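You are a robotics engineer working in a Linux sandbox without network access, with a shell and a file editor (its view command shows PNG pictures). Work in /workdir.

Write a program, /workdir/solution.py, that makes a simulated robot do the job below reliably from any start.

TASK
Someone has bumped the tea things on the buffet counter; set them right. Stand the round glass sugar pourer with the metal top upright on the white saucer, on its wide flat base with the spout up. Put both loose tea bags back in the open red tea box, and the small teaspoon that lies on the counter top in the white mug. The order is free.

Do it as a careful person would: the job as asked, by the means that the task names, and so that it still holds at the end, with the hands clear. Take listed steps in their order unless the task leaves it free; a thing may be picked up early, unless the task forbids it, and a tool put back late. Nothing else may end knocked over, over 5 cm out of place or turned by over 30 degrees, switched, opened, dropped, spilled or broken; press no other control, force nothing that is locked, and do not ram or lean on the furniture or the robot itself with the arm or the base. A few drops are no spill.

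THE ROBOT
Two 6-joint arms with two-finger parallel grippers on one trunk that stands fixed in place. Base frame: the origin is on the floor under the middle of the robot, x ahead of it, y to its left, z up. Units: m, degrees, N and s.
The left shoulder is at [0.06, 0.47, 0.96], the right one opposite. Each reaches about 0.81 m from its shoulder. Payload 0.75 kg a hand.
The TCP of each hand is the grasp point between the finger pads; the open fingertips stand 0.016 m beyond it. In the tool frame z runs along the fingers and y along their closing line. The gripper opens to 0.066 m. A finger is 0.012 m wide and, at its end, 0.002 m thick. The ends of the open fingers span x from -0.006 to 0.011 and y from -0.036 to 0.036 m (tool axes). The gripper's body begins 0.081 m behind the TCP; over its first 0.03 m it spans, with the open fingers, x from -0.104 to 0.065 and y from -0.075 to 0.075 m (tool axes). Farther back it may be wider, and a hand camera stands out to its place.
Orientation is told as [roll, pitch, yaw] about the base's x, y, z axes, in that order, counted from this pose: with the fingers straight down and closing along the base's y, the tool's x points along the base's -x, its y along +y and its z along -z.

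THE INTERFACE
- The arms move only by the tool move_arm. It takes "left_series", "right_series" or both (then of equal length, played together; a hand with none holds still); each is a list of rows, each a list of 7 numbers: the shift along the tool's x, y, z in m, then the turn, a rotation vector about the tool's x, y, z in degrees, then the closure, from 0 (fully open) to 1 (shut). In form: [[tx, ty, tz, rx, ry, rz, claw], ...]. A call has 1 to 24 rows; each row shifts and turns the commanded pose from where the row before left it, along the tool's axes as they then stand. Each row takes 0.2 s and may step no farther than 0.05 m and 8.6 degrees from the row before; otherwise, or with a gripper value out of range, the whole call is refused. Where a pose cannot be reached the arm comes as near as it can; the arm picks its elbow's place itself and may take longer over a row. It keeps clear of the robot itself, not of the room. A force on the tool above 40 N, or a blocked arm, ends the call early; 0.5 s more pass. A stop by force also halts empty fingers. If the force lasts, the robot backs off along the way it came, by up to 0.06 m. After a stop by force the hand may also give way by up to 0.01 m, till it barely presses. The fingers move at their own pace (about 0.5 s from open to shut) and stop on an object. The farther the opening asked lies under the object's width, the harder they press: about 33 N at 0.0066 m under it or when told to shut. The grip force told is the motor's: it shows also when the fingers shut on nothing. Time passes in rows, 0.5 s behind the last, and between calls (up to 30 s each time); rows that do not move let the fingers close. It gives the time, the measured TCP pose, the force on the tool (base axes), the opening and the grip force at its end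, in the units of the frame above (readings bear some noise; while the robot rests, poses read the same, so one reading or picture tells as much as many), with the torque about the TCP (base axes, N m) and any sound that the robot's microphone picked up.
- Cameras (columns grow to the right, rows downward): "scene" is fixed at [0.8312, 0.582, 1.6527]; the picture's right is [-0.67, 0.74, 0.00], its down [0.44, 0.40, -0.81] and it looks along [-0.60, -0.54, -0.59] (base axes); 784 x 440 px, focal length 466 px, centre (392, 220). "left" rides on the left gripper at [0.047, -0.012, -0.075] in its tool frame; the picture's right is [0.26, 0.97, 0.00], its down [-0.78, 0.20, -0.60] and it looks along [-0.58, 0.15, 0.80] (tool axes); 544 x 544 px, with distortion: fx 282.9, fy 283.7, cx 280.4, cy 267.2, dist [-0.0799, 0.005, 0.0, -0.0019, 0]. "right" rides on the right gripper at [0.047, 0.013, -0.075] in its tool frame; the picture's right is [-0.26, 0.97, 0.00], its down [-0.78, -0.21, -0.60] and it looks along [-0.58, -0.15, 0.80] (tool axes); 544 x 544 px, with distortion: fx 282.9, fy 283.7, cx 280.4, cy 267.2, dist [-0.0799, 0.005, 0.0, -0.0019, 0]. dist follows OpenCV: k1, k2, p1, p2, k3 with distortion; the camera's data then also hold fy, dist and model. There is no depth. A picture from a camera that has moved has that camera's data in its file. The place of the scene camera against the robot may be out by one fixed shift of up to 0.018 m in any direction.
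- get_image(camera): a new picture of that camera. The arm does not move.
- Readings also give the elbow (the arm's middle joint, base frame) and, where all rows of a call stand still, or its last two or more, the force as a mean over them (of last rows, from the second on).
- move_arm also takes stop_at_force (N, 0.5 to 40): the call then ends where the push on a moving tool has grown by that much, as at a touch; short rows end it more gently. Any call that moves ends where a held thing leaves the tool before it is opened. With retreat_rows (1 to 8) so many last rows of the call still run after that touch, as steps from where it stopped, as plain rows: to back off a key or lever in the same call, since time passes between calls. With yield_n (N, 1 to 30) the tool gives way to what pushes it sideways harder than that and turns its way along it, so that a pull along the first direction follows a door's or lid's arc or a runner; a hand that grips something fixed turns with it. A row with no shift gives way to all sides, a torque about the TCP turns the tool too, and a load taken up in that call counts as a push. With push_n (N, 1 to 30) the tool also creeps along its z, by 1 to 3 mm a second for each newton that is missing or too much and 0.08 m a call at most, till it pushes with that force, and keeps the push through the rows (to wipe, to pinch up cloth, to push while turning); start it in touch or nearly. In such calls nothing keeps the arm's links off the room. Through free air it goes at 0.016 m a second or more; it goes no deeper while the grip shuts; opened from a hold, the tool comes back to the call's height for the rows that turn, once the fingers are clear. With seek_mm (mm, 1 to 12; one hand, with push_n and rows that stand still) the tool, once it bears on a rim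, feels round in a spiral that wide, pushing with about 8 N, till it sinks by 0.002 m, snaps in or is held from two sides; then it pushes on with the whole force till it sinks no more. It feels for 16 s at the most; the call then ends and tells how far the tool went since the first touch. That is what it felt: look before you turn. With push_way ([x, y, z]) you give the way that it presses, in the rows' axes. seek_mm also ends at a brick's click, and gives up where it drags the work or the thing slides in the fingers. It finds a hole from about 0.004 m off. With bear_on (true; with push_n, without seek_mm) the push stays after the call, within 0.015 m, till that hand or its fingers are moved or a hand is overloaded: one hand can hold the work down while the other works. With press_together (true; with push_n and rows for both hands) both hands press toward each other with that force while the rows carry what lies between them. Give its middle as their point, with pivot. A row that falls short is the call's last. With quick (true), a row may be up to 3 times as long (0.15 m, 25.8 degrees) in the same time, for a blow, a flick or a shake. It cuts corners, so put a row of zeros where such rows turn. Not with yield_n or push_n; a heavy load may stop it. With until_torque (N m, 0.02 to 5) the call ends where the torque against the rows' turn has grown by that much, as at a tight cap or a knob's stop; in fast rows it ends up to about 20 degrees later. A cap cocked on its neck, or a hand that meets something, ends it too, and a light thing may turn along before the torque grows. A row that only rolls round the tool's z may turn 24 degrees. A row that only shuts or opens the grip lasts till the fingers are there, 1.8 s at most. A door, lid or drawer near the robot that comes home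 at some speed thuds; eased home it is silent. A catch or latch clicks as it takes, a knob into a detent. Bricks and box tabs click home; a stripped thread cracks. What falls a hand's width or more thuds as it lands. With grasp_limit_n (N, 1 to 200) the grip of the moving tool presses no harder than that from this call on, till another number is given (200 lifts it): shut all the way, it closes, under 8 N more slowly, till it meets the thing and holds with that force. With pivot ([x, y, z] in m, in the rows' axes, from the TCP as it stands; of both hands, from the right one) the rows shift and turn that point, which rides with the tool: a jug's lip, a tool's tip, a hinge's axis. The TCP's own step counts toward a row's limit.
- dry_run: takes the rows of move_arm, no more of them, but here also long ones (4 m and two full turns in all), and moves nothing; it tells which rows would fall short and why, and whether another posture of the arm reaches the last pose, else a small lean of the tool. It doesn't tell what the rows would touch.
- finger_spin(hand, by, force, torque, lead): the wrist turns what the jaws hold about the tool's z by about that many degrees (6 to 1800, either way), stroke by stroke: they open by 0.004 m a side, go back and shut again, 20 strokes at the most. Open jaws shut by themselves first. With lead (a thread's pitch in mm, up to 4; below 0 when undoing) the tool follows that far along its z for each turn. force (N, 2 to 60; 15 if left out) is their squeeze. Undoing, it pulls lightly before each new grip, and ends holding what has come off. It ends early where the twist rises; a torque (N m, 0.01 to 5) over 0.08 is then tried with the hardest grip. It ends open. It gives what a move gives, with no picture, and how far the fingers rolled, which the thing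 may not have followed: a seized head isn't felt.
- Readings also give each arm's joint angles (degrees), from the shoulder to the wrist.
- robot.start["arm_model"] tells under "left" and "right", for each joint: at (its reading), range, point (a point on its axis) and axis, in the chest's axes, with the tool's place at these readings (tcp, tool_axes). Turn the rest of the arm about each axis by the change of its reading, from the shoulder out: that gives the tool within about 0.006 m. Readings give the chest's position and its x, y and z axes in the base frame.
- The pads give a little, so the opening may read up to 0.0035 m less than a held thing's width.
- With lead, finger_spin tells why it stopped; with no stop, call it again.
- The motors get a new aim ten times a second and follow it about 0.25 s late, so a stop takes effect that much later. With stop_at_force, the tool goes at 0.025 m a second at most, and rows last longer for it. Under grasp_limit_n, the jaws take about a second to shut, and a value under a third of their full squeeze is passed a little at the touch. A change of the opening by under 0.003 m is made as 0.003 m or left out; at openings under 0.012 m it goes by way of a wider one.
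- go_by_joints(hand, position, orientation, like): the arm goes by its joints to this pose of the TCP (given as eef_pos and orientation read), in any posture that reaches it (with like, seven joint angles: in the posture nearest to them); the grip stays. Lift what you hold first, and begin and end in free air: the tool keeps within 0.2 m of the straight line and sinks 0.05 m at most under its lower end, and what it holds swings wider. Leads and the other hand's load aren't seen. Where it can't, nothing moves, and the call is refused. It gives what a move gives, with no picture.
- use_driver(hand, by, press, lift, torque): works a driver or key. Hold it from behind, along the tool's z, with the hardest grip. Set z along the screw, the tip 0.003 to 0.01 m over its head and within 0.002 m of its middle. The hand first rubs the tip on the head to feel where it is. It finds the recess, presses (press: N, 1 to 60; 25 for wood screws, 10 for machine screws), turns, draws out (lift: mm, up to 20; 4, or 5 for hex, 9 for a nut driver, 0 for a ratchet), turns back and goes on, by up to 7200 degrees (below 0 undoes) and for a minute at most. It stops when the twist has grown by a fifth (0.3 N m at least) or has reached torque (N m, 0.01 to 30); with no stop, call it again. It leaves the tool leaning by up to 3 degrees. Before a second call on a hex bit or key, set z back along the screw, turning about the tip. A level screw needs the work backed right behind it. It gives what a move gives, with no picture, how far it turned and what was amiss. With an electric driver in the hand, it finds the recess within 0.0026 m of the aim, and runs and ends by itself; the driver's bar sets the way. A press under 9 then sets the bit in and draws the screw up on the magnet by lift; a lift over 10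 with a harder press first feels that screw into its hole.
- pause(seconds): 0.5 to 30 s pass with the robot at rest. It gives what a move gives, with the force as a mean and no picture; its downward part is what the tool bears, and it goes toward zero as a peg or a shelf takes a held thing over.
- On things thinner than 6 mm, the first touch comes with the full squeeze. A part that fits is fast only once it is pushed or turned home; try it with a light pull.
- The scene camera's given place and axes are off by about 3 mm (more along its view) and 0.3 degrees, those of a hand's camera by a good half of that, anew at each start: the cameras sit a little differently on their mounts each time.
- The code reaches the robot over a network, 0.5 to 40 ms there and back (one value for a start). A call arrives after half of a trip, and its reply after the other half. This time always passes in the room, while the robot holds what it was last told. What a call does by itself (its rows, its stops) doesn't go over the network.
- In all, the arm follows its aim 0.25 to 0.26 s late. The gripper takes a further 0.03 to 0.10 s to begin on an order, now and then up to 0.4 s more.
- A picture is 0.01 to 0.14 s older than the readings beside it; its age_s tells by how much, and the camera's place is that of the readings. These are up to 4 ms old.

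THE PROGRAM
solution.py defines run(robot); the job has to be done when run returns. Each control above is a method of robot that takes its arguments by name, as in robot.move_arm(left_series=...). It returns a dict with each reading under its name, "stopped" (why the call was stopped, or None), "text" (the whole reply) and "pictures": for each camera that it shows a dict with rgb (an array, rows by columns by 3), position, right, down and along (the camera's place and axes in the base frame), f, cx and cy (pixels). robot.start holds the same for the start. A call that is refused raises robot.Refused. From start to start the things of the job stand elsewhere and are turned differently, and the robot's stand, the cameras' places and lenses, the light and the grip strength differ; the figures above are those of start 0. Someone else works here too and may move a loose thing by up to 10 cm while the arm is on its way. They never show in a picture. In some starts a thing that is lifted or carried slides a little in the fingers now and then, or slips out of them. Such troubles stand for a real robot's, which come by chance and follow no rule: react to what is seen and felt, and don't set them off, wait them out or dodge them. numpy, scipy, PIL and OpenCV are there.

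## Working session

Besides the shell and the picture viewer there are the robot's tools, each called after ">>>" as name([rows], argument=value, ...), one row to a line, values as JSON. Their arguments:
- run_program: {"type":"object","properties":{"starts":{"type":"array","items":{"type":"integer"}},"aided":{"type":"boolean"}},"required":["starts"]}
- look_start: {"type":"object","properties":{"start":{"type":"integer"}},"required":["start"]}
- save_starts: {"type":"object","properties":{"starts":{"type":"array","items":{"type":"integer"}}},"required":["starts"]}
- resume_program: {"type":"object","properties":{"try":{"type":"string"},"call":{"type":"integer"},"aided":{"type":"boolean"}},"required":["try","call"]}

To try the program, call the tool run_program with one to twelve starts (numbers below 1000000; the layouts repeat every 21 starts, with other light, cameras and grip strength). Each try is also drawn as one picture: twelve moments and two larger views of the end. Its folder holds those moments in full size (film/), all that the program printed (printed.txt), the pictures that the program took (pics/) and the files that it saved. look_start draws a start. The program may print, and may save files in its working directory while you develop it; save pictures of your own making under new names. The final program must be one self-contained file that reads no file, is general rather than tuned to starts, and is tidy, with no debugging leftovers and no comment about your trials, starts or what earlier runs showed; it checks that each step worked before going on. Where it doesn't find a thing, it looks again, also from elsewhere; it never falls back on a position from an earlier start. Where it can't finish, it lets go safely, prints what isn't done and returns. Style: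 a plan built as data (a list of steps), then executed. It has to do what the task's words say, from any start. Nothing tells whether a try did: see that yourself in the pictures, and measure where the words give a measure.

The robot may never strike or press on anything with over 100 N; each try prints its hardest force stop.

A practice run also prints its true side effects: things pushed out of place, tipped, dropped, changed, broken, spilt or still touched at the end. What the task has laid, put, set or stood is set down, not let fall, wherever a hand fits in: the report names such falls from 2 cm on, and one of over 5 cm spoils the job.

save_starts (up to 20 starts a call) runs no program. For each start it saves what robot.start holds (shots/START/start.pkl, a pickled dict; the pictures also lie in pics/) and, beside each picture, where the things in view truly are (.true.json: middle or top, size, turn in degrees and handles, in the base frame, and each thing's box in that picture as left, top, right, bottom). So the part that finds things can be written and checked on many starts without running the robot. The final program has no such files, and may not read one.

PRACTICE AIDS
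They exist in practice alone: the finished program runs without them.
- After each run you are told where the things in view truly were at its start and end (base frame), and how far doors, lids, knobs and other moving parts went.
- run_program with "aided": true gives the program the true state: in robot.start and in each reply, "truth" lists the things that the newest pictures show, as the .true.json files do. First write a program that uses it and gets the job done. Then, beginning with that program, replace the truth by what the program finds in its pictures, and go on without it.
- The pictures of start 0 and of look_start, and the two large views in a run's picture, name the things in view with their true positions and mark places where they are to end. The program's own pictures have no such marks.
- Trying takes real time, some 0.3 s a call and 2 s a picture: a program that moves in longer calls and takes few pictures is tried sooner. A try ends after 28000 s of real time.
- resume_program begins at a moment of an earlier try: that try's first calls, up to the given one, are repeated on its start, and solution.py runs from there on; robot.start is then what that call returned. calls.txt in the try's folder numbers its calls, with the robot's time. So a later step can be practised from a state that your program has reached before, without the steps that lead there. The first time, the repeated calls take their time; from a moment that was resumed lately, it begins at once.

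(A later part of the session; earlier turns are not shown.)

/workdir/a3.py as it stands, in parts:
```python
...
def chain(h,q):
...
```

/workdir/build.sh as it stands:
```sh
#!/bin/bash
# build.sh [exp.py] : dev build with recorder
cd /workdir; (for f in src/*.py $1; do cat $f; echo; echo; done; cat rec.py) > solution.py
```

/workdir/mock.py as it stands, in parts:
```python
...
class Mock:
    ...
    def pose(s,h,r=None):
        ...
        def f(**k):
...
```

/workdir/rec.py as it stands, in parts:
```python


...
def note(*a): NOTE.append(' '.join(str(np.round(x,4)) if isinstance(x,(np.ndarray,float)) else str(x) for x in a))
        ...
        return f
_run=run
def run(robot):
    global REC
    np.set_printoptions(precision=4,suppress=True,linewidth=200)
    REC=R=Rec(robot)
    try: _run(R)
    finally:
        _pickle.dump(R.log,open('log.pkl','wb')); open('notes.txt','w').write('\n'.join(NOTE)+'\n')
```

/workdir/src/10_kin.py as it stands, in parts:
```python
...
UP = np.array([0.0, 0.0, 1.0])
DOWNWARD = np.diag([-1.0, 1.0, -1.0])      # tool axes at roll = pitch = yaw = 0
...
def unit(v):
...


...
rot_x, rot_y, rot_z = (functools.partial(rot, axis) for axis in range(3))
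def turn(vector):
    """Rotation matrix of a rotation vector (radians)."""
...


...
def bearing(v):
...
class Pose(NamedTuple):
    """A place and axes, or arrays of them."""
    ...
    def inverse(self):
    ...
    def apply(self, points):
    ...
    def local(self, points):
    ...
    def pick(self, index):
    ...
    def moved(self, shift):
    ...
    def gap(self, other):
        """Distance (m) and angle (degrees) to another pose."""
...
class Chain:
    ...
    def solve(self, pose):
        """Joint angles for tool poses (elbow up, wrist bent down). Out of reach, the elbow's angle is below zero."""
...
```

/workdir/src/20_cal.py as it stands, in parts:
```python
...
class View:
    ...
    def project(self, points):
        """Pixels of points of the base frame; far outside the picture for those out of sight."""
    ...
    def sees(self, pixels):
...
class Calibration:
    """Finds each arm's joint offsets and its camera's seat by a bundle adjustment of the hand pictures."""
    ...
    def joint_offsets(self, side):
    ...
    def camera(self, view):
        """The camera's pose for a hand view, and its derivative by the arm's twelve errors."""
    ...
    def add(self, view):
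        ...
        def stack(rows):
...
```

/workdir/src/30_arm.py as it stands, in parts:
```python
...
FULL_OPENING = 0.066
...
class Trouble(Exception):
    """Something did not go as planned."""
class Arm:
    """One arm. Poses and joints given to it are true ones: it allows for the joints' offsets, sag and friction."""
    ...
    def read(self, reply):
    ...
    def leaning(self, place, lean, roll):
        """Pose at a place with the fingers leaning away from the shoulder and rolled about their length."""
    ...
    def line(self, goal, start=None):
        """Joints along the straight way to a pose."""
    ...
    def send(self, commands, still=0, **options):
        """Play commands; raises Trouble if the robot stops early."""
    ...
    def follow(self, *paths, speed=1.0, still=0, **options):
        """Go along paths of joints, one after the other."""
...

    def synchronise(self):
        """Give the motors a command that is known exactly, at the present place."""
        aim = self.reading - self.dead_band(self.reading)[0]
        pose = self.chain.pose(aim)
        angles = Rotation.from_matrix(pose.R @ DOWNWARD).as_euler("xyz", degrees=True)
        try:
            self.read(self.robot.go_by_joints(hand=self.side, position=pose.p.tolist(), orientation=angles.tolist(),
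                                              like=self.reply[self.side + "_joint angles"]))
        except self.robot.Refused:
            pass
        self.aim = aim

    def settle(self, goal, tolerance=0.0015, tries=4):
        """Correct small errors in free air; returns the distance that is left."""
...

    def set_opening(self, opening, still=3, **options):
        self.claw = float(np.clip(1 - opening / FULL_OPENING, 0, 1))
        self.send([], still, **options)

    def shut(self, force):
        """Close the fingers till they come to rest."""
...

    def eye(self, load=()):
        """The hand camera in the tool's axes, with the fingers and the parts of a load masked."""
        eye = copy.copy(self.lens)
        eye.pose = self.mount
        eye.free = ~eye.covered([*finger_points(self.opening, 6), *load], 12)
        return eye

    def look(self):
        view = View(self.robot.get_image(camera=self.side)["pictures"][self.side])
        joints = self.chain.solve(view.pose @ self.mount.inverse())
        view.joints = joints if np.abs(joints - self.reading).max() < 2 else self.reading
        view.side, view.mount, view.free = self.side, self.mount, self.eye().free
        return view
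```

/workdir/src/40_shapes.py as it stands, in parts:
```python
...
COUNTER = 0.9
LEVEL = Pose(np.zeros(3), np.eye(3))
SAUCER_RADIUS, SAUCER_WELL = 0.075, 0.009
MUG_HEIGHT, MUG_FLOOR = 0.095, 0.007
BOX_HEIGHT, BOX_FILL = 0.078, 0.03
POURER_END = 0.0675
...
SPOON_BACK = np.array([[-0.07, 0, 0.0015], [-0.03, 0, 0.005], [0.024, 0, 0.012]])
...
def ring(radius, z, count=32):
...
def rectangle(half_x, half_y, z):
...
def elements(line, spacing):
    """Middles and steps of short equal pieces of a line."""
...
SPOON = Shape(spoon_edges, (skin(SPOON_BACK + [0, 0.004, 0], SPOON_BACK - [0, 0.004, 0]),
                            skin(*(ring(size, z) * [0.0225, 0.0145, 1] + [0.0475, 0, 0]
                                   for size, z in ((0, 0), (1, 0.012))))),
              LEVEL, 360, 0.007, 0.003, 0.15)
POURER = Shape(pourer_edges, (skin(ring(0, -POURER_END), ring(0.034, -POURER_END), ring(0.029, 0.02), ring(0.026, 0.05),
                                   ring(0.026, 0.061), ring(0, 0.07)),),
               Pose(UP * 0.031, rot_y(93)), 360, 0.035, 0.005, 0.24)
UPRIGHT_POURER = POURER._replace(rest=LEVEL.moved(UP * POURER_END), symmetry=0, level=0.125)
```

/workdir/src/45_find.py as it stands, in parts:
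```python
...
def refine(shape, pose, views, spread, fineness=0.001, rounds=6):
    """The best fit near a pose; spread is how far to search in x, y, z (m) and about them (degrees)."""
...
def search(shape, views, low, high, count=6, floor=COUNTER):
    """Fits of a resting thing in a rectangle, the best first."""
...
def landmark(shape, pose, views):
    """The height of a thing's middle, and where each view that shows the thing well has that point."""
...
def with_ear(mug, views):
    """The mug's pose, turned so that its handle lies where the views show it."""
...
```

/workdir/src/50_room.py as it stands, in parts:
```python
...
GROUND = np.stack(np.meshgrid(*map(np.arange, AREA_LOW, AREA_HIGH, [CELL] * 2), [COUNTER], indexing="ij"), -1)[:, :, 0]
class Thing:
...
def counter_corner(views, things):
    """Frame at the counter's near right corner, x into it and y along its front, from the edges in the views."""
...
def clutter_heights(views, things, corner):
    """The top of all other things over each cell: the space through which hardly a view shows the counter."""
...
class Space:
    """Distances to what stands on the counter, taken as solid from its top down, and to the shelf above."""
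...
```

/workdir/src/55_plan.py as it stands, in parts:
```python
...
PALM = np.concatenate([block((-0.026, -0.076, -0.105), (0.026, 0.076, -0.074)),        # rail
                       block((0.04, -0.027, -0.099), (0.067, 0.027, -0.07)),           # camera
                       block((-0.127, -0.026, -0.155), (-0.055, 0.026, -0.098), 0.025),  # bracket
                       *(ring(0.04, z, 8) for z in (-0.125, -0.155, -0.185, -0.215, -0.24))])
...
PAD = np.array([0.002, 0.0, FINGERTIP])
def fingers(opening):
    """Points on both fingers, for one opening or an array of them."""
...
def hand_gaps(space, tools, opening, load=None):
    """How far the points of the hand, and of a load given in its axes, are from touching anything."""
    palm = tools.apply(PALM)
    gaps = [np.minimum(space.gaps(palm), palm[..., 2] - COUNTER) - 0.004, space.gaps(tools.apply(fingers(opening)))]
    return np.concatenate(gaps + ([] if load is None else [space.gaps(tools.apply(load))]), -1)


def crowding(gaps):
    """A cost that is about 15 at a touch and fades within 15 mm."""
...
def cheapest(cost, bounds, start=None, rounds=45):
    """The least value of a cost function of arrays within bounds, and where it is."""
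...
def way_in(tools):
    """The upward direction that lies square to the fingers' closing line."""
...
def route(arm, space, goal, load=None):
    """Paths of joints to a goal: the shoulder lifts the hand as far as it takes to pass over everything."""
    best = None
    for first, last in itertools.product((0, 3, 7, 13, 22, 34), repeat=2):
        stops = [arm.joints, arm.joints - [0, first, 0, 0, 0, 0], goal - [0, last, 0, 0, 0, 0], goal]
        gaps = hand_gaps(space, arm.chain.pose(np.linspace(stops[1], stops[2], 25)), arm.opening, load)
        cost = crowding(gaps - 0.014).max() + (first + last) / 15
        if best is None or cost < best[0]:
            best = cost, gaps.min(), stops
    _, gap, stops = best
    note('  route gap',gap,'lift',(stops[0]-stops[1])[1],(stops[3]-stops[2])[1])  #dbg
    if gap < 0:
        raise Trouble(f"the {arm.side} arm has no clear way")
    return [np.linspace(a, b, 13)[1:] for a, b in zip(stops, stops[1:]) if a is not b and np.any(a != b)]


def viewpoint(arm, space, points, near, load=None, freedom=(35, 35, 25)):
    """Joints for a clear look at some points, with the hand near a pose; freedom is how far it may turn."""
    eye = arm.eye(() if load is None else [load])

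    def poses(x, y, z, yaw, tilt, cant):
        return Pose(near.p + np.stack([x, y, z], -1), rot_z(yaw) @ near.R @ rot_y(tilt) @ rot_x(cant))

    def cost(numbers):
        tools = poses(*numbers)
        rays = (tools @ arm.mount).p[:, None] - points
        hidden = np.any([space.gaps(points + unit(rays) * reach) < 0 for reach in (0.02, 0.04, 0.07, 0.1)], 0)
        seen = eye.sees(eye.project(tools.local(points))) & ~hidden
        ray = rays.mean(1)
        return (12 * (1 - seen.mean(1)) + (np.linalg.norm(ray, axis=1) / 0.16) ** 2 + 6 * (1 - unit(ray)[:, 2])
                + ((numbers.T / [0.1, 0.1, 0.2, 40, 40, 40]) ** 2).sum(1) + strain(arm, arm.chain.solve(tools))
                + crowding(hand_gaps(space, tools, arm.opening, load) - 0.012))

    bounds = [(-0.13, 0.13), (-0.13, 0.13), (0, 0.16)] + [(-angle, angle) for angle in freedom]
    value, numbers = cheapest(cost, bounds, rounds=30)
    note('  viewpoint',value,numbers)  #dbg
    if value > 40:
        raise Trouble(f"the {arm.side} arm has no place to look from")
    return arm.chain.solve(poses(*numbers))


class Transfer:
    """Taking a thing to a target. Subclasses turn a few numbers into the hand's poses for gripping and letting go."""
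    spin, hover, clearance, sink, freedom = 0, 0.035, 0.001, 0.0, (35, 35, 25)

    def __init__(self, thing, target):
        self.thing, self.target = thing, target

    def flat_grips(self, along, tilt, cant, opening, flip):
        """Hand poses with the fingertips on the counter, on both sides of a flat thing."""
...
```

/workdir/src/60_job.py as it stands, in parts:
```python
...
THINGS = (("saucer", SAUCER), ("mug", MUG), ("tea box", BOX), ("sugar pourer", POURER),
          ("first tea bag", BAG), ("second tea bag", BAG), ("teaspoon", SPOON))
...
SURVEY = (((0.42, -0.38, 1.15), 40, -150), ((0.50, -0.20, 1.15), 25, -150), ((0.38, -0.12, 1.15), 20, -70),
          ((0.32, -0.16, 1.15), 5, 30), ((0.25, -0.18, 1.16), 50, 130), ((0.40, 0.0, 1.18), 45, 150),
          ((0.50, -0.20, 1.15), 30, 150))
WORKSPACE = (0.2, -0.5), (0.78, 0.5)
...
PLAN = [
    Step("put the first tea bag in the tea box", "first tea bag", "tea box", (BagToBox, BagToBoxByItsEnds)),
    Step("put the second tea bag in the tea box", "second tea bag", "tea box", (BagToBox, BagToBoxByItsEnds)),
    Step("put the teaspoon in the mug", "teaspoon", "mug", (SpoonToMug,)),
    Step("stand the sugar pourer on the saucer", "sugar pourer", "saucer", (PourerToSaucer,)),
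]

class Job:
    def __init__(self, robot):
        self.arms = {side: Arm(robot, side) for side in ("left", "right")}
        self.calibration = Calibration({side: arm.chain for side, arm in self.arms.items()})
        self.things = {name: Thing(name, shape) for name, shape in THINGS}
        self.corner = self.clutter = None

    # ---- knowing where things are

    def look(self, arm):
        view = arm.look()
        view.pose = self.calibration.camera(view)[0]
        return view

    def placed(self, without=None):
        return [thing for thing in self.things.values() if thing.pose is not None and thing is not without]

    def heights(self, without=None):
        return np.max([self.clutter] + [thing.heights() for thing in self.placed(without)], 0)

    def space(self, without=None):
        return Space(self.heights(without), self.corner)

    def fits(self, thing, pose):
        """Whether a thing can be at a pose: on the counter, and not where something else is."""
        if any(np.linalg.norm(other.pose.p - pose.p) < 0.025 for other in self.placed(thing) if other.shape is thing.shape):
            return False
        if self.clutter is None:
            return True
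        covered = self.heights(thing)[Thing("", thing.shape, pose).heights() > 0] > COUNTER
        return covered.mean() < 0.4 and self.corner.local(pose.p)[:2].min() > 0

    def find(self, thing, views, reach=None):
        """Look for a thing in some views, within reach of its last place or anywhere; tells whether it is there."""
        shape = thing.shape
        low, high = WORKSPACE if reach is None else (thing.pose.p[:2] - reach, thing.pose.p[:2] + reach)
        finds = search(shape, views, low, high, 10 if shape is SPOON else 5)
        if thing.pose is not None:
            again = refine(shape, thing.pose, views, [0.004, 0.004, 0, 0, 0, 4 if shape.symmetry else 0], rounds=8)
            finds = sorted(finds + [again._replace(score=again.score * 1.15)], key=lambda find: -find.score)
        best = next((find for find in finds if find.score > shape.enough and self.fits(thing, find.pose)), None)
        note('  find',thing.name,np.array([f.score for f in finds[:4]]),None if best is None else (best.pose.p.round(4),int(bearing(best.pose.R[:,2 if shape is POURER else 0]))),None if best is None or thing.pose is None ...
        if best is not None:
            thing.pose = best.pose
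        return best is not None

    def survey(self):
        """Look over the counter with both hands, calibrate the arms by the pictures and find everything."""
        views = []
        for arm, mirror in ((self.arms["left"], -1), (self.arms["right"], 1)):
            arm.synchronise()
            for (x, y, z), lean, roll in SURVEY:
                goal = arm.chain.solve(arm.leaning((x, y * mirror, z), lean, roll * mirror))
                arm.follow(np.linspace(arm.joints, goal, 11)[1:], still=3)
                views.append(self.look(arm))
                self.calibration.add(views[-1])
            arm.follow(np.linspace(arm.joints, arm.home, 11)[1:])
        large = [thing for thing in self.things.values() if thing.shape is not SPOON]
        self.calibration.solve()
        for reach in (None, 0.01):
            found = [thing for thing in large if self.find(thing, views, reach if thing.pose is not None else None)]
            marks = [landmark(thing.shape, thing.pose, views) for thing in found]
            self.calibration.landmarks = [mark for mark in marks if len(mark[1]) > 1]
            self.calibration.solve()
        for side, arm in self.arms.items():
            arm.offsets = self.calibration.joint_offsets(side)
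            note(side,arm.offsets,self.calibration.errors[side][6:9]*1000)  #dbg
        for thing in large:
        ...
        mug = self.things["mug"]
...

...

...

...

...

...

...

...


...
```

View /workdir/pics/m.png

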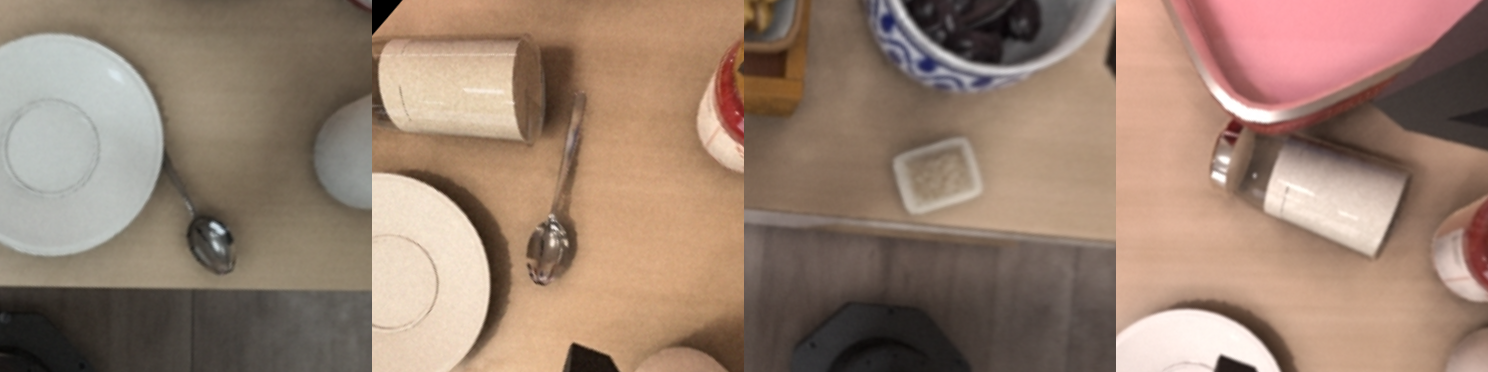

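```bash
cd /workdir && cp -r src src_old1 && python - <<'E'
p='src/55_plan.py'; s=open(p).read()
a=s.index("class Transfer:")
s=s[:a]
s=s.replace('''def viewpoint(arm, space, points, near, load=None, freedom=(35, 35, 25)):
    """Joints for a clear look at some points, with the hand near a pose; freedom is how far it may turn."""''','''def viewpoint(arm, space, points, near, load=None, freedom=(35, 35, 25), slope=90):
    """Joints for a clear look at some points, down a slope, with the hand near a pose and turning within freedom."""''')
s=s.replace("+ 6 * (1 - unit(ray)[:, 2])\n","\n                + 6 * (1 - np.cos(np.arcsin(unit(ray)[:, 2]) - np.radians(slope)))\n").replace(" ** 2 \n"," ** 2\n")
s=s.replace('''    return np.concatenate(gaps + ([] if load is None else [space.gaps(tools.apply(load))]), -1)''','''    return np.concatenate(gaps + ([] if load is None else [space.gaps(tools.apply(load))]), -1)''')
open(p,'w').write(s.rstrip()+'\n')
open('src/57_ways.py','w').write('''# ---------------------------------------------------------------- ways to move the things

REGRIP = 12         # the cost of laying a thing down on a free place and taking it anew
HOPELESS = 45       # the cost from which a plan is not tried


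class Transfer:
    """One arm taking a thing to a target. Subclasses turn a few numbers into the hand's poses to grip and to let go."""
    spin, hover, clearance, sink, freedom, slope = 0, 0.035, 0.001, 0.0, (35, 35, 25), 90

    def __init__(self, arm, thing, target):
        self.arm, self.thing, self.target = arm, thing, target
        self.cost = self.grip = self.release = None
        self.hold = None        # the thing's pose in the tool's axes, while it is held
        self.rest = None        # the pose in which it could be put down again

    def holding(self):
        return self.hold is not None and self.widths[0] < self.arm.opening < self.widths[1]

    def load(self):
        return self.hold.apply(self.outline)

    def flat_grips(self, along, tilt, cant, opening, flip):
        """Hand poses with the fingertips on the counter, on both sides of a flat thing."""
        heading = self.thing.pose.R @ rot_z(self.spin)
        axes = heading @ rot_x(cant) @ rot_y(tilt) @ DOWNWARD @ rot_z(flip)
        tools = Pose(self.thing.pose.p + np.multiply.outer(along, heading[:, 0]) - axes @ PAD, axes)
        lowest = tools.apply(fingers(opening))[..., 2].min(-1)
        return tools.moved(np.multiply.outer(self.thing.pose.p[2] - lowest, UP))

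    def lowered(self, x, y, axes, height):
        """Poses of the thing over places of the target, with its lowest point at given heights."""
        places = np.stack([x, y, 0 * x], -1)
        lowest = Pose(0 * places, axes).apply(self.outline)[..., 2].min(-1)
        return Pose(self.target.pose.apply(places) + np.multiply.outer(height - lowest, UP), axes)

    def strain(self, *tools):
        return np.mean([strain(self.arm, self.arm.chain.solve(poses)) for poses in tools], 0)

    def travel(self, start, tools):
        return np.abs(self.arm.chain.solve(tools) - self.arm.chain.solve(start)).max(-1) / 150

    def grip_cost(self, space, flip, numbers):
        tools, opening, cost = self.grips(*numbers, flip)
        above = tools.moved(0.04 * way_in(tools))
        gaps = np.minimum(hand_gaps(space, tools, opening), hand_gaps(space, above, opening))
        return cost + crowding(gaps) + self.strain(tools, above)

    def release_cost(self, space, start, hold, numbers):
        tools, hold, cost = self.releases(hold, *numbers)
        gaps = hand_gaps(space, tools, self.let_go, hold.apply(self.outline) if self.inside else None)
        return cost + crowding(gaps) + self.strain(tools, tools.moved(self.entry * UP)) + self.travel(start, tools)

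    def lift_cost(self, grips, release):
        return 0

    def plan(self, space):
        """Find the cheapest grip and release."""
        count = len(self.grip_bounds)

        def total(flip, numbers):
            grips = self.grips(*numbers[:count], flip)[0]
            return (self.grip_cost(space, flip, numbers[:count]) + self.lift_cost(grips, numbers[count:])
                    + self.release_cost(space, grips, grips.inverse() @ self.thing.pose, numbers[count:]))

        plans = []
        for flip in (0, 180):
            alone, grip = cheapest(functools.partial(self.grip_cost, space, flip), self.grip_bounds)
            tool = self.grips(*grip, flip)[0]
            for bounds in self.release_bounds:
                cost = functools.partial(self.release_cost, space, tool, tool.inverse() @ self.thing.pose)
                release = cheapest(cost, bounds, rounds=15)[1]
                cost, both = cheapest(functools.partial(total, flip), self.grip_bounds + bounds, np.r_[grip, release])
                plans += [(cost, (*both[:count], flip), both[count:]), (alone + REGRIP, (*grip, flip), release)]
        self.cost, self.grip, self.release = min(plans, key=lambda plan: plan[0])
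        return self

    def plan_release(self, space):
        """Find the cheapest release of the thing as it is held; returns its cost."""
        cost = functools.partial(self.release_cost, space, self.arm.tool, self.hold)
        cost, self.release = min((cheapest(cost, bounds) for bounds in self.release_bounds), key=lambda plan: plan[0])
        return cost

    def free_place(self, space):
        """The hand's pose to put the thing down on the counter, with room around it."""
        def poses(x, y, yaw):
            return Pose(self.rest.p + np.stack([x, y, 0 * x], -1), rot_z(yaw) @ self.rest.R) @ self.hold.inverse()

        def cost(numbers):
            tools = poses(*numbers)
            outline = tools.apply(self.load())
            inland = space.corner.local(outline)[..., :2].min(-1) + 0.015
            return (crowding((np.minimum(space.gaps(outline), inland) - 0.015) / 2)
                    + crowding(hand_gaps(space, tools, self.let_go)) + self.strain(tools, tools.moved(0.03 * UP))
                    + ((numbers.T / [0.06, 0.06, 45]) ** 2).sum(1))

        return poses(*cheapest(cost, [(-0.15, 0.15), (-0.15, 0.15), (-60, 60)])[1])

    def lift(self, space):
        """Draw the thing out from under whatever overhangs it, and raise it."""
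        start, way = self.arm.tool, way_in(self.arm.tool)
        shifts = np.array([rot_z(yaw)[:, 0] * length for length in (0, 0.01, 0.02, 0.035, 0.05) for yaw in range(0, 360, 30)])
        ends, halfway = (Pose(start.p + share * shifts, np.tile(start.R, (len(shifts), 1, 1))) for share in (1, 0.5))
        cost = (crowding(hand_gaps(space, ends, self.arm.opening, self.load()) + 0.003)
                + crowding(hand_gaps(space, halfway, self.arm.opening))
                + self.strain(ends.moved(0.04 * way)) + np.linalg.norm(shifts, axis=1) / 0.008)
        clear = ends.pick(cost.argmin()).moved(0.002 * way)
        note('  escape',clear.p-start.p,cost.min(),cost[0])  #dbg
        self.rest = Pose(self.thing.pose.p * [1, 1, 0] + UP * (COUNTER + 0.003), self.thing.pose.R)
        self.arm.go_through(clear, clear.moved(0.04 * way), speed=0.3)

    def prepare(self):
        """Get ready for the last way down."""


class BagToBox(Transfer):
    """The soft bag is pinched across its width and lowered into the box."""
    widths, force, let_go, entry, inside = (0.001, 0.012), 15, 0.05, 0.06, True
    outline = np.concatenate([elements(rectangle(0.028, 0.012, z), 0.008)[0] for z in (0.001, 0.013)])
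    grip_bounds = [(-0.016, 0.016), (-45, 45), (-4, 4), (0.05, FULL_OPENING)]
    release_bounds = [[(-0.03, 0.03), (-0.012, 0.012), (0.002, 0.025), yaw, tilt, (-45, 45)]
                      for yaw in ((-140, -40), (40, 140)) for tilt in ((-85, -40), (40, 85))]

    def grips(self, along, tilt, cant, opening, flip):
        cost = (along / 0.025) ** 2 + (tilt / 50) ** 2 + (cant / 4) ** 2 + (FULL_OPENING - opening) / 0.01
        return self.flat_grips(along, tilt, cant, opening, flip), opening, cost

    def releases(self, hold, x, y, drop, yaw, tilt, cant):
        axes = self.target.pose.R @ rot_z(yaw) @ rot_x(cant) @ rot_y(tilt) @ rot_z(-self.spin)
        bags = self.lowered(x, y, axes, BOX_FILL + drop)
        return bags @ hold.inverse(), hold, (bags.p[..., 2] - COUNTER - BOX_FILL - 0.025) / 0.006

    def sights(self):
        return self.target.pose.apply(elements(rectangle(0.05, 0.018, BOX_FILL + 0.005), 0.012)[0])


class BagToBoxByItsEnds(BagToBox):
    let_go, spin = 0.062, 90
    outline = np.concatenate([elements(rectangle(0.018, 0.022, z), 0.008)[0] for z in (0.001, 0.016)])
    grip_bounds = [(-0.002, 0.002), (-45, 45), (-4, 4), (FULL_OPENING, FULL_OPENING)]

    def grips(self, *numbers):
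        tools, opening, cost = super().grips(*numbers)
        return tools, opening, cost + 8


class SpoonToMug(Transfer):
    """The spoon is taken by its handle and stood in the mug, bowl first."""
    widths, force, let_go, entry, inside = (0.002, 0.014), 30, 0.02, 0.1, True
    clearance = 0.0005
    outline = np.r_[ring(1, 0.008, 10) * [0.0225, 0.0145, 1] + [0.0475, 0, 0], elements(SPOON_BACK, 0.008)[0]]
    grip_bounds = [(-0.05, 0.015), (-50, 50), (-14, 14), (0.016, 0.03)]
    release_bounds = [[(-0.025, 0.025), (-0.025, 0.025), (0.004, 0.016), (yaw - 80, yaw + 80), (-25, 25), (-25, 25)]
                      for yaw in (-120, 0, 120)]

    def grips(self, along, tilt, cant, opening, flip):
        cost = ((along + 0.035) / 0.04) ** 2 + (tilt / 50) ** 2 + (cant / 10) ** 2 + (0.03 - opening) / 0.01
        return self.flat_grips(along, tilt, cant, opening, flip), opening, cost

    def releases(self, hold, x, y, drop, yaw, tilt, cant):
        spoons = self.lowered(x, y, rot_z(yaw) @ rot_x(cant) @ rot_y(90 + tilt), MUG_FLOOR + drop)
        return spoons @ hold.inverse(), hold, drop / 0.005

    def sights(self):
        return self.target.pose.apply(np.r_[ring(0.05, 0.13, 10), ring(0.02, 0.02, 10)])


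class PourerToSaucer(Transfer):
    """The pourer is held lightly by its neck, so that it swings upright under its own weight, and carried firmly."""
    widths, force, let_go, entry, inside = (0.047, 0.061), 6, FULL_OPENING, 0.035, False
    hover, clearance, sink, freedom, slope = 0.045, 0.0, 0.002, (25, 3, 3), 40
    outline = np.concatenate([ring(radius, z, 12) for radius, z in ((0.034, -POURER_END), (0.032, -0.035), (0.03, 0))])
    grip_bounds = [(0.043, 0.056), (-60, 60), (-48, 48), (0.003, 0.013), (-90, 90)]
    release_bounds = [[(yaw - 80, yaw + 80), (-60, 60)] for yaw in (-120, 0, 120)]

    def grips(self, along, tilt, cant, depth, yaw, flip):
        pourer = self.thing.pose
        heading = rot_z(yaw) if pourer.R[2, 2] > 0.7 else rot_z(bearing(pourer.R[:, 2])) @ rot_x(cant)
        axes = heading @ rot_y(tilt) @ DOWNWARD @ rot_z(flip)
        tools = Pose(pourer.apply(np.multiply.outer(along, UP)), axes) @ LEVEL.moved(np.multiply.outer(depth, UP) - PAD)
        palm = pourer.local(tools.apply(PALM))
        beside = np.hypot(palm[..., 0], palm[..., 1]) - np.interp(palm[..., 2], (-POURER_END, 0.05), (0.034, 0.026))
        gaps = np.concatenate([np.maximum(beside, np.abs(palm[..., 2]) - POURER_END) - 0.002,
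                               tools.apply(fingers(FULL_OPENING))[..., 2] - COUNTER + 0.008], -1)
        return tools, FULL_OPENING, (crowding(gaps) + (tilt / 50) ** 2 + (cant / 20) ** 2
                                     + ((along - 0.047) / 0.008) ** 2 + ((0.013 - depth) / 0.006) ** 2)

    @staticmethod
    def pivot(hold):
        """Where the fingers cross the pourer's axis: how far along it, and the point in the tool's axes."""
        along = ((PAD - hold.p) * hold.R[..., 2]).sum(-1)
        return along, hold.p + hold.R[..., 2] * along[..., None]

    def hanging(self, hold, base, yaw, tilt):
        """Poses of the hand, and of the pourer in it, when that hangs with its base at a place."""
        pourer = UPRIGHT_POURER.rest.moved(base)
        along, pivot = self.pivot(hold)
        tools = Pose(pourer.p + np.multiply.outer(along, UP), rot_z(yaw) @ rot_y(tilt) @ DOWNWARD) @ LEVEL.moved(-pivot)
        return tools, tools.inverse() @ pourer

    def releases(self, hold, yaw, tilt):
        return *self.hanging(hold, self.target.pose.p + UP * SAUCER_WELL, yaw, tilt), (tilt / 60) ** 2

    def raised(self, start, x, y, tilt):
        base = np.stack([self.thing.pose.p[0] + x, self.thing.pose.p[1] + y, COUNTER + 0.038 + 0 * x], -1)
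        return self.hanging(start.inverse() @ self.thing.pose, base, bearing(start.R[..., 1]) - 90, tilt)

    def lift_cost(self, grips, release):
        return self.strain(self.raised(grips, 0, 0, release[1])[0]) / 2

    def lift(self, space):
        """Back out along the fingers, then level the hand and rise, so that the base slides under the neck."""
        start = self.arm.tool
        yaw, cant, lean = Rotation.from_matrix(start.R @ DOWNWARD).as_euler("ZXY", degrees=True)

        def poses(out, x, y, tilt):
            first, last = start.p + np.multiply.outer(out, way_in(start)), self.raised(start, x, y, tilt)[0].p
            return [Pose(first + (last - first) * share,
                         rot_z(yaw) @ rot_x(cant * max(0, 1 - 1.5 * share)) @ rot_y(lean + (tilt - lean) * share) @ DOWNWARD)
                    for share in np.linspace(0, 1, 5)]

        def cost(numbers):
            way, (end, hold) = poses(*numbers), self.raised(start, *numbers[1:])
            gaps = np.min([hand_gaps(space, tools, self.arm.opening) for tools in way], 0)
            return (crowding(gaps) + crowding(space.gaps((end @ hold).apply(self.outline))) + self.strain(*way[2::2])
                    + (((numbers.T - [0, 0, 0, self.release[1]]) / [0.05, 0.03, 0.03, 5]) ** 2).sum(1))

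        value, numbers = cheapest(cost, [(0.008, 0.05), (-0.05, 0.05), (-0.05, 0.05), (-60, 60)], rounds=25)
        note('  swing',value,numbers)  #dbg
        end, self.hold = self.raised(start, *numbers[1:])
        self.rest = UPRIGHT_POURER.rest.moved((end @ self.hold).p * [1, 1, 0] + UP * COUNTER)
        self.release_bounds = [[yaws, (numbers[3] - 3, numbers[3] + 3)] for yaws, _ in self.release_bounds]
        self.arm.go_through(*poses(*numbers), speed=0.25)
        self.arm.send([], still=5)
        self.arm.shut(20)

    def prepare(self):
        self.arm.shut(self.force)

    def sights(self):
        return self.target.pose.apply(np.r_[ring(0.035, 0.02, 10), ring(0.03, 0.14, 10)])
''')
p='src/30_arm.py'; s=open(p).read()
s=s.replace('''    def synchronise(self):''','''    def go_through(self, *poses, speed):
        """Go along straight lines from pose to pose, and come to rest."""
        path = np.concatenate([self.line(goal, start) for start, goal in zip((self.tool,) + poses, poses)])
        self.follow(path, speed=speed, still=2)

    def rise(self, height):
        """Raise the hand: straight up, or by the shoulder where it cannot go straight."""
        try:
            path = self.line(self.tool.moved(height * way_in(self.tool)))
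        except Trouble:
            reach = np.linalg.norm(self.tool.p - self.chain.shoulder)
            path = np.linspace(self.joints, self.joints - [0, math.degrees(height / reach), 0, 0, 0, 0], 9)[1:]
        self.follow(path, speed=0.3)

    def synchronise(self):''')
s=s.replace('''    def set_opening(self, opening, still=3, **options):
        self.claw = float(np.clip(1 - opening / FULL_OPENING, 0, 1))
        self.send([], still, **options)
''','''    def set_opening(self, opening, still=0, **options):
        """Order the fingers to an opening; without rows of their own they go there during the next move."""
        self.claw = float(np.clip(1 - opening / FULL_OPENING, 0, 1))
        self.opening = opening
        self.send([], still, **options)
''')
open(p,'w').write(s)
p='src/60_job.py'; s=open(p).read()
a=s.index("class Job:")
s=s[:a]+'''class Job:
    def __init__(self, robot):
        self.arms = {side: Arm(robot, side) for side in ("left", "right")}
        self.calibration = Calibration({side: arm.chain for side, arm in self.arms.items()})
        self.things = {name: Thing(name, shape) for name, shape in THINGS}
        self.corner, self.clutter = None, np.zeros(GROUND.shape[:2])
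        self.done = set()

    # ---- knowing where things are

    def look(self, arm, load=None):
        view = arm.look(load)
        view.pose = self.calibration.camera(view)[0]
        return view

    def placed(self, without=None):
        return [thing for thing in self.things.values() if thing.pose is not None and thing is not without]

    def heights(self, without=None):
        return np.max([self.clutter] + [thing.heights() for thing in self.placed(without)], 0)

    def space(self, without=None):
        return Space(self.heights(without), self.corner)

    def fits(self, thing, pose, views):
        """Whether a thing can be at a pose: in sight, on the counter, and not where something else is."""
        trial = Thing(thing.name, thing.shape, pose)
        covered = self.heights(thing)[trial.heights() > 0] > COUNTER
        seen = np.any([view.sees(view.project(trial.outline())) for view in views], 0)
        return covered.mean() < 0.4 and seen.mean() > 0.75 and (self.corner is None or self.corner.local(pose.p)[:2].min() > 0)

    def find(self, thing, views, reach=None):
        """Look for a thing in some views, within reach of its last place or anywhere; tells whether it is there."""
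        shape = thing.shape
        low, high = WORKSPACE if reach is None else (thing.pose.p[:2] - reach, thing.pose.p[:2] + reach)
        finds = search(shape, views, low, high, 10 if shape is SPOON else 5)
        finds = [find for find in finds if find.score > shape.enough and self.fits(thing, find.pose, views)]
        if thing.pose is not None:
            again = refine(shape, thing.pose, views, [0.004, 0.004, 0, 0, 0, 4 if shape.symmetry else 0], rounds=8)
            finds += [again._replace(score=again.score * 1.3)] * bool(again.score > shape.enough)
        best = max(finds, key=lambda find: find.score, default=None)
        note('  find',thing.name,np.array([f.score for f in finds]).round(2),None if best is None else (best.pose.p[:2].round(3),int(bearing(best.pose.R[:,2 if shape is POURER else 0]))),None if best is None or thing.pose is None else np.array(best.pose.gap(thing.pose)))  #dbg
        if best is not None:
            thing.pose = best.pose
        return best is not None

    def look_round(self, variation):
        """Pictures of the whole counter from both hands."""
        views = []
        for arm, mirror in ((self.arms["left"], -1), (self.arms["right"], 1)):
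            arm.set_opening(FULL_OPENING)
            for (x, y, z), lean, roll in SURVEY:
                place, roll = np.add((x, y, z), np.multiply(variation, (0.02, -0.04, 0.01))), roll * (1 - 0.15 * variation)
                goal = arm.chain.solve(arm.leaning(place * [1, mirror, 1], lean, roll * mirror))
                arm.follow(np.linspace(arm.joints, goal, 11)[1:], still=3)
                views.append(self.look(arm))
            arm.follow(np.linspace(arm.joints, arm.home + arm.offsets, 11)[1:])
        return views

    def calibrate(self, views):
        """Learn the arms' errors from the pictures: by their features first, then also by the things in them."""
        for view in views:
            self.calibration.add(view)
        self.calibration.solve()
        for _ in range(2):
            found = [thing for thing in self.things.values()
                     if thing.shape is not SPOON and self.find(thing, views, None if thing.pose is None else 0.01)]
            marks = [landmark(thing.shape, thing.pose, views) for thing in found]
            self.calibration.landmarks = [mark for mark in marks if len(mark[1]) > 1]
            self.calibration.solve()
        for side, arm in self.arms.items():
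            arm.offsets = self.calibration.joint_offsets(side)
            note(side,arm.offsets,self.calibration.errors[side][6:9]*1000)  #dbg

    def survey(self, variation):
        """Look over the counter, and find the things and the free space."""
        views = self.look_round(variation)
        if not self.calibration.views:
            self.calibrate(views)
        self.clutter = np.zeros(GROUND.shape[:2])
        loose = [thing for thing in self.things.values() if thing.name not in self.done]
        for thing in loose:
            if thing.shape is not SPOON and not self.find(thing, views):
                thing.pose = None
        mug, spoon = self.things["mug"], self.things["teaspoon"]
        if mug.pose is not None:
            mug.pose = with_ear(mug.pose, views)
        self.corner = counter_corner(views, self.placed())
        self.clutter = clutter_heights(views, self.placed(), self.corner)
        if spoon in loose and not self.find(spoon, views):
            spoon.pose = None

    def look_at(self, arm, space, points, near, load=None, **options):
        goal = viewpoint(arm, space, points, near, load, **options)
        arm.follow(*route(arm, space, goal, load), still=3, speed=1 if load is None else 0.6)
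        return self.look(arm, load)

    def locate(self, arm, space, thing, near, load=None, **options):
        """Have a fresh look at a thing, and at its surroundings if it isn't there; tells whether it has stayed."""
        before, views = thing.pose, []
        views.append(self.look_at(arm, space, thing.outline(), near, load, **options))
        for shift in ring(0.07, 0.0, 3):
            if self.find(thing, views, 0.12):
                return thing.pose.gap(before)[0] < 0.008
            points = before.p + shift + ring(0.07, thing.shape.level, 16)
            views.append(self.look_at(arm, space, points, near.moved(shift + 0.04 * UP), load, **options))
        raise Trouble(f"the {thing.name} is not where it was")

    # ---- one step

    def choose(self, step):
        """The cheapest transfer for a step."""
        thing, target = self.things[step.thing], self.things[step.target]
        for missing in (thing, target):
            if missing.pose is None:
                raise Trouble(f"the {missing.name} is not to be seen")
        space, transfers = self.space(thing), []
        arms = sorted(self.arms.values(), key=lambda arm: np.linalg.norm(thing.pose.p + target.pose.p - 2 * arm.chain.shoulder))
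        for arm, way in itertools.product(arms, step.ways):
            transfers.append(way(arm, thing, target).plan(space))
            note(' plan',arm.side,way.__name__,round(transfers[-1].cost,1),np.array(transfers[-1].grip).round(3),transfers[-1].release.round(3))  #dbg
            if transfers[-1].cost < 6:
                break
        best = min(transfers, key=lambda transfer: transfer.cost)
        if best.cost > HOPELESS:
            raise Trouble(f"no hand gets at the {thing.name}")
        return best

    def take(self, transfer):
        """Grip and lift a thing; tells whether it was still there to be taken as planned."""
        arm, thing, space = transfer.arm, transfer.thing, self.space(transfer.thing)
        grasp, opening, _ = transfer.grips(*transfer.grip)
        way = way_in(grasp)
        arm.set_opening(FULL_OPENING)
        if not self.locate(arm, space, thing, grasp.moved(0.06 * way)):
            return False
        arm.set_opening(opening)
        above = transfer.grips(*transfer.grip)[0].moved(transfer.hover * way)
        arm.follow(*route(arm, space, arm.chain.solve(above)), speed=0.7, still=2)
        arm.settle(above, 0.003)
        again = refine(thing.shape, thing.pose, [self.look(arm)], [0.002, 0.002, 0, 0, 0, 1 if thing.shape.symmetry else 0])
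        note('  hover',again.score,np.array(again.pose.gap(thing.pose)))  #dbg
        grasp = transfer.grips(*transfer.grip)[0]
        near = grasp.moved(0.012 * way)
        arm.go_through(near, speed=0.25)
        arm.settle(near)
        arm.go_through(grasp.moved(transfer.clearance * way), speed=0.12)
        note('  down',((arm.tool.p-grasp.p)*1000).round(1),arm.force)  #dbg
        arm.shut(transfer.force)
        note('  shut',arm.opening,arm.reply[arm.side+'_finger_force'],((arm.tool.p-grasp.p)*1000).round(1))  #dbg
        transfer.hold = arm.tool.inverse() @ thing.pose
        if not transfer.holding():
            raise Trouble(f"the fingers missed the {thing.name}")
        transfer.lift(space)
        self.look(arm); spy('lifted',transfer)  #dbg
        return True

    def lower(self, transfer, space, release, height):
        """Carry the thing over a pose, lower it there, let go and rise."""
        arm, above = transfer.arm, release.moved(height * UP)
        arm.follow(*route(arm, space, arm.chain.solve(above), transfer.load()), speed=0.5, still=2)
        arm.settle(above, 0.002)
        self.look(arm); spy('above',transfer)  #dbg
        transfer.prepare()
        arm.go_through(release.moved(-transfer.sink * UP), speed=0.2)
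        note('  set',((arm.tool.p-release.p)*1000).round(1),arm.opening,arm.force)  #dbg
        self.look(arm); spy('set',transfer)  #dbg
        if not transfer.holding():
            raise Trouble(f"the {transfer.thing.name} has slipped out")
        transfer.hold = None
        arm.set_opening(transfer.let_go, still=4)
        arm.rise(0.06)

    def deliver(self, transfer):
        arm, target = transfer.arm, transfer.target
        for _ in range(3):
            space = self.space(transfer.thing)
            cost = transfer.plan_release(space)
            note('  release',round(cost,1),transfer.release.round(3))  #dbg
            if cost > REGRIP:
                raise Trouble(f"the {transfer.thing.name} needs another grip")
            above = transfer.releases(transfer.hold, *transfer.release)[0].moved(transfer.entry * UP)
            if self.locate(arm, space, target, above, transfer.load(), freedom=transfer.freedom):
                return self.lower(transfer, space, transfer.releases(transfer.hold, *transfer.release)[0], transfer.entry)
        raise Trouble(f"the {target.name} does not stay in its place")

    def check(self, transfer):
        arm, thing = transfer.arm, transfer.thing
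        thing.pose = None
        if thing.shape is POURER:
            thing.shape, thing.pose = UPRIGHT_POURER, UPRIGHT_POURER.rest.moved(transfer.target.pose.p + UP * SAUCER_WELL)
        if thing.shape is SPOON:
            thing.pose = Pose(transfer.target.pose.p + UP * 0.078, rot_y(90))
        arm.set_opening(FULL_OPENING)
        self.look_at(arm, self.space(), transfer.sights(), arm.tool, slope=transfer.slope)
        spy('after',transfer)  #dbg

    def back_off(self, transfer):
        """Put down what the hand holds, let go and get clear."""
        arm = transfer.arm
        if transfer.holding() and transfer.rest is not None:
            with contextlib.suppress(Trouble):
                arm.rise(0.02)
                space = self.space(transfer.thing)
                self.lower(transfer, space, transfer.free_place(space), 0.03)
        with contextlib.suppress(Trouble):
            arm.set_opening(max(transfer.let_go, arm.opening), still=3)
            arm.rise(max(0.02, 1.07 - arm.tool.p[2]))

    def perform(self, step):
        for _ in range(3):
            transfer = self.choose(step)
            self.park(but=transfer.arm)
            try:
                if self.take(transfer):
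                    self.deliver(transfer)
                    self.check(transfer)
                    self.done.add(step.thing)
                    return
            except Trouble as trouble:
                note('TROUBLE',trouble,len(transfer.arm.robot.log))  #dbg
                self.back_off(transfer)
                raise
        raise Trouble(f"the {step.thing} does not stay in its place")

    def park(self, but=None):
        for arm in self.arms.values():
            if arm is not but and np.abs(arm.reading - arm.home).max() > 10:
                arm.follow(*route(arm, self.space(), arm.home + arm.offsets))


def run(robot):
    job = Job(robot)
    for arm in job.arms.values():
        arm.synchronise()
    for attempt in range(4):
        job.survey(attempt % 2)
        try:
            for step in PLAN:
                if step.thing not in job.done:
                    note(step.text,len(robot.log))  #dbg
                    job.perform(step)
            break
        except Trouble as trouble:
            print(trouble)
        finally:
            job.park()
    job.look_round(0)  #dbg
'''
open(p,'w').write(s)
p='src/30_arm.py'; s=open(p).read()
s=s.replace('''    def eye(self, load=()):
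        """The hand camera in the tool's axes, with the fingers and the parts of a load masked."""''','''    def eye(self, load=None):
        """The hand camera in the tool's axes, with the fingers and a load masked."""''').replace("6), *load], 12)","6), *([] if load is None else [load])], 12)").replace("def look(self):","def look(self, load=None):").replace("self.eye().free","self.eye(load).free")
open(p,'w').write(s)
p='src/55_plan.py'; s=open(p).read()
s=s.replace("arm.eye(() if load is None else [load])","arm.eye(load)")
s=s.replace("    note('  route gap',gap,'lift',(stops[0]-stops[1])[1],(stops[3]-stops[2])[1])  #dbg\n","    if gap<.012: note('  route gap',gap,'lift',(stops[0]-stops[1])[1],(stops[3]-stops[2])[1])  #dbg\n").replace("    note('  viewpoint',value,numbers)  #dbg\n","    if value>7: note('  viewpoint',value,numbers)  #dbg\n")
open(p,'w').write(s)
s=open('rec.py').read()
s=s.replace("_run=run\n",'''def spy(tag,tr):
    T=[t for t in (REC.log[-1][2].get('truth') or []) if t['name'] in tr.thing.name]
    if not T: return note('  ',tag,'not in view',tr.arm.opening)
    t=min(T,key=lambda t:np.linalg.norm(np.array(t['centre'])-(tr.arm.tool.p if tr.hold is not None else tr.target.pose.p)))
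    c=np.array(t['centre'])
    if tr.hold is None: note('  ',tag,'off target',((c-tr.target.pose.p)*1000).round(),'tilt',t.get('tilt'),'call',len(REC.log)-1)
    else: note('  ',tag,'true-expected',((c-(tr.arm.tool@tr.hold).p)*1000).round(),'tilt',t.get('tilt'),'op',tr.arm.opening)
LAG=[]
_send=Arm.send
def _s(self,commands,still=0,**k):
    before=self.reading.copy(); a0=self.aim.copy(); commands=list(commands); _send(self,commands,still,**k)
    if commands: LAG.append((self.side,before,a0,np.array(commands),self.reading.copy(),still,self.opening,self.trim.copy(),len(REC.log)-1))
Arm.send=_s
_run=run
''').replace("_pickle.dump(R.log,open('log.pkl','wb'));","_pickle.dump(R.log,open('log.pkl','wb')); _pickle.dump(LAG,open('lag.pkl','wb'));")
open('rec.py','w').write(s)
E
./build.sh && time python mock.py 019_start31 2>&1 | tail -30 | cut -c1-200
```

```text
  find sugar pourer [] None None
  find first tea bag [] None None
  find second tea bag [] None None

Traceback (most recent call last):
  File "/workdir/mock.py", line 50, in <module>
    try: replay(sys.argv[1],int(sys.argv[2]) if len(sys.argv)>2 else 10**6,len(sys.argv)<4)
         ~~~~~~^^^^^^^^^^^^^^^^^^^^^^^^^^^^^^^^^^^^^^^^^^^^^^^^^^^^^^^^^^^^^^^^^^^^^^^^^^^^
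  File "/workdir/mock.py", line 45, in replay
    try: S['run'](Mock(S,log,upto,kinematic))
         ~~~~~~~~^^^^^^^^^^^^^^^^^^^^^^^^^^^^
  File "/workdir/solution.py", line 1543, in run
    try: _run(R)
         ~~~~^^^
  File "/workdir/solution.py", line 1495, in run
    job.survey(attempt % 2)
    ~~~~~~~~~~^^^^^^^^^^^^^
  File "/workdir/solution.py", line 1346, in survey
    self.corner = counter_corner(views, self.placed())
                  ~~~~~~~~~~~~~~^^^^^^^^^^^^^^^^^^^^^^
  File "/workdir/solution.py", line 828, in counter_corner
    (_, front), yaw = max((strongest(rot_z(yaw)[:, 0], GROUND[..., 0] > 0.2), yaw) for yaw in np.arange(-30, 30, 0.5))
                      ~~~^^^^^^^^^^^^^^^^^^^^^^^^^^^^^^^^^^^^^^^^^^^^^^^^^^^^^^^^^^^^^^^^^^^^^^^^^^^^^^^^^^^^^^^^^^^^^
  File "/workdir/solution.py", line 828, in <genexpr>
    (_, front), yaw = max((strongest(rot_z(yaw)[:, 0], GROUND[..., 0] > 0.2), yaw) for yaw in np.arange(-30, 30, 0.5))
                           ~~~~~~~~~^^^^^^^^^^^^^^^^^^^^^^^^^^^^^^^^^^^^^^^^
  File "/workdir/solution.py", line 823, in strongest
    cells = cells & (offsets < min(thing.pose.p @ direction for thing in things) + 0.01)
                               ~~~^^^^^^^^^^^^^^^^^^^^^^^^^^^^^^^^^^^^^^^^^^^^^^
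ValueError: min() iterable argument is empty
real	0m31.275s
user	0m36.074s
sys	0m1.111s
```

```bash
cd /workdir && python - <<'E'
p='src/60_job.py'; s=open(p).read()
s=s.replace("""    for arm in job.arms.values():
        arm.synchronise()
""","").replace("""            arm.set_opening(FULL_OPENING)
            for (x, y, z)""","""            arm.synchronise()
            arm.set_opening(FULL_OPENING)
            for (x, y, z)""")
open(p,'w').write(s)
E
./build.sh && time python mock.py 019_start31 2>&1 | grep -v '  find' | tail -32 | cut -c1-200
```

```text
  hover 0.5398 [0.0003 0.3127]
  down [-1.2  1.  -0.4] [-4.5 -1.  14.2]
  shut 0.0 0.1 [-0.9  1.3 -0. ]
TROUBLE the fingers missed the first tea bag 46
put the first tea bag in the tea box 84

Traceback (most recent call last):
  File "/workdir/mock.py", line 50, in <module>
    try: replay(sys.argv[1],int(sys.argv[2]) if len(sys.argv)>2 else 10**6,len(sys.argv)<4)
         ~~~~~~^^^^^^^^^^^^^^^^^^^^^^^^^^^^^^^^^^^^^^^^^^^^^^^^^^^^^^^^^^^^^^^^^^^^^^^^^^^^
  File "/workdir/mock.py", line 45, in replay
    try: S['run'](Mock(S,log,upto,kinematic))
         ~~~~~~~~^^^^^^^^^^^^^^^^^^^^^^^^^^^^
  File "/workdir/solution.py", line 1542, in run
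    try: _run(R)
         ~~~~^^^
  File "/workdir/solution.py", line 1494, in run
    job.survey(attempt % 2)
    ~~~~~~~~~~^^^^^^^^^^^^^
  File "/workdir/solution.py", line 1347, in survey
    self.corner = counter_corner(views, self.placed())
                  ~~~~~~~~~~~~~~^^^^^^^^^^^^^^^^^^^^^^
  File "/workdir/solution.py", line 828, in counter_corner
    (_, front), yaw = max((strongest(rot_z(yaw)[:, 0], GROUND[..., 0] > 0.2), yaw) for yaw in np.arange(-30, 30, 0.5))
                      ~~~^^^^^^^^^^^^^^^^^^^^^^^^^^^^^^^^^^^^^^^^^^^^^^^^^^^^^^^^^^^^^^^^^^^^^^^^^^^^^^^^^^^^^^^^^^^^^
  File "/workdir/solution.py", line 828, in <genexpr>
    (_, front), yaw = max((strongest(rot_z(yaw)[:, 0], GROUND[..., 0] > 0.2), yaw) for yaw in np.arange(-30, 30, 0.5))
                           ~~~~~~~~~^^^^^^^^^^^^^^^^^^^^^^^^^^^^^^^^^^^^^^^^
  File "/workdir/solution.py", line 823, in strongest
    cells = cells & (offsets < min(thing.pose.p @ direction for thing in things) + 0.01)
                               ~~~^^^^^^^^^^^^^^^^^^^^^^^^^^^^^^^^^^^^^^^^^^^^^^
ValueError: min() iterable argument is empty
real	1m14.842s
user	1m16.106s
sys	0m2.237s
```

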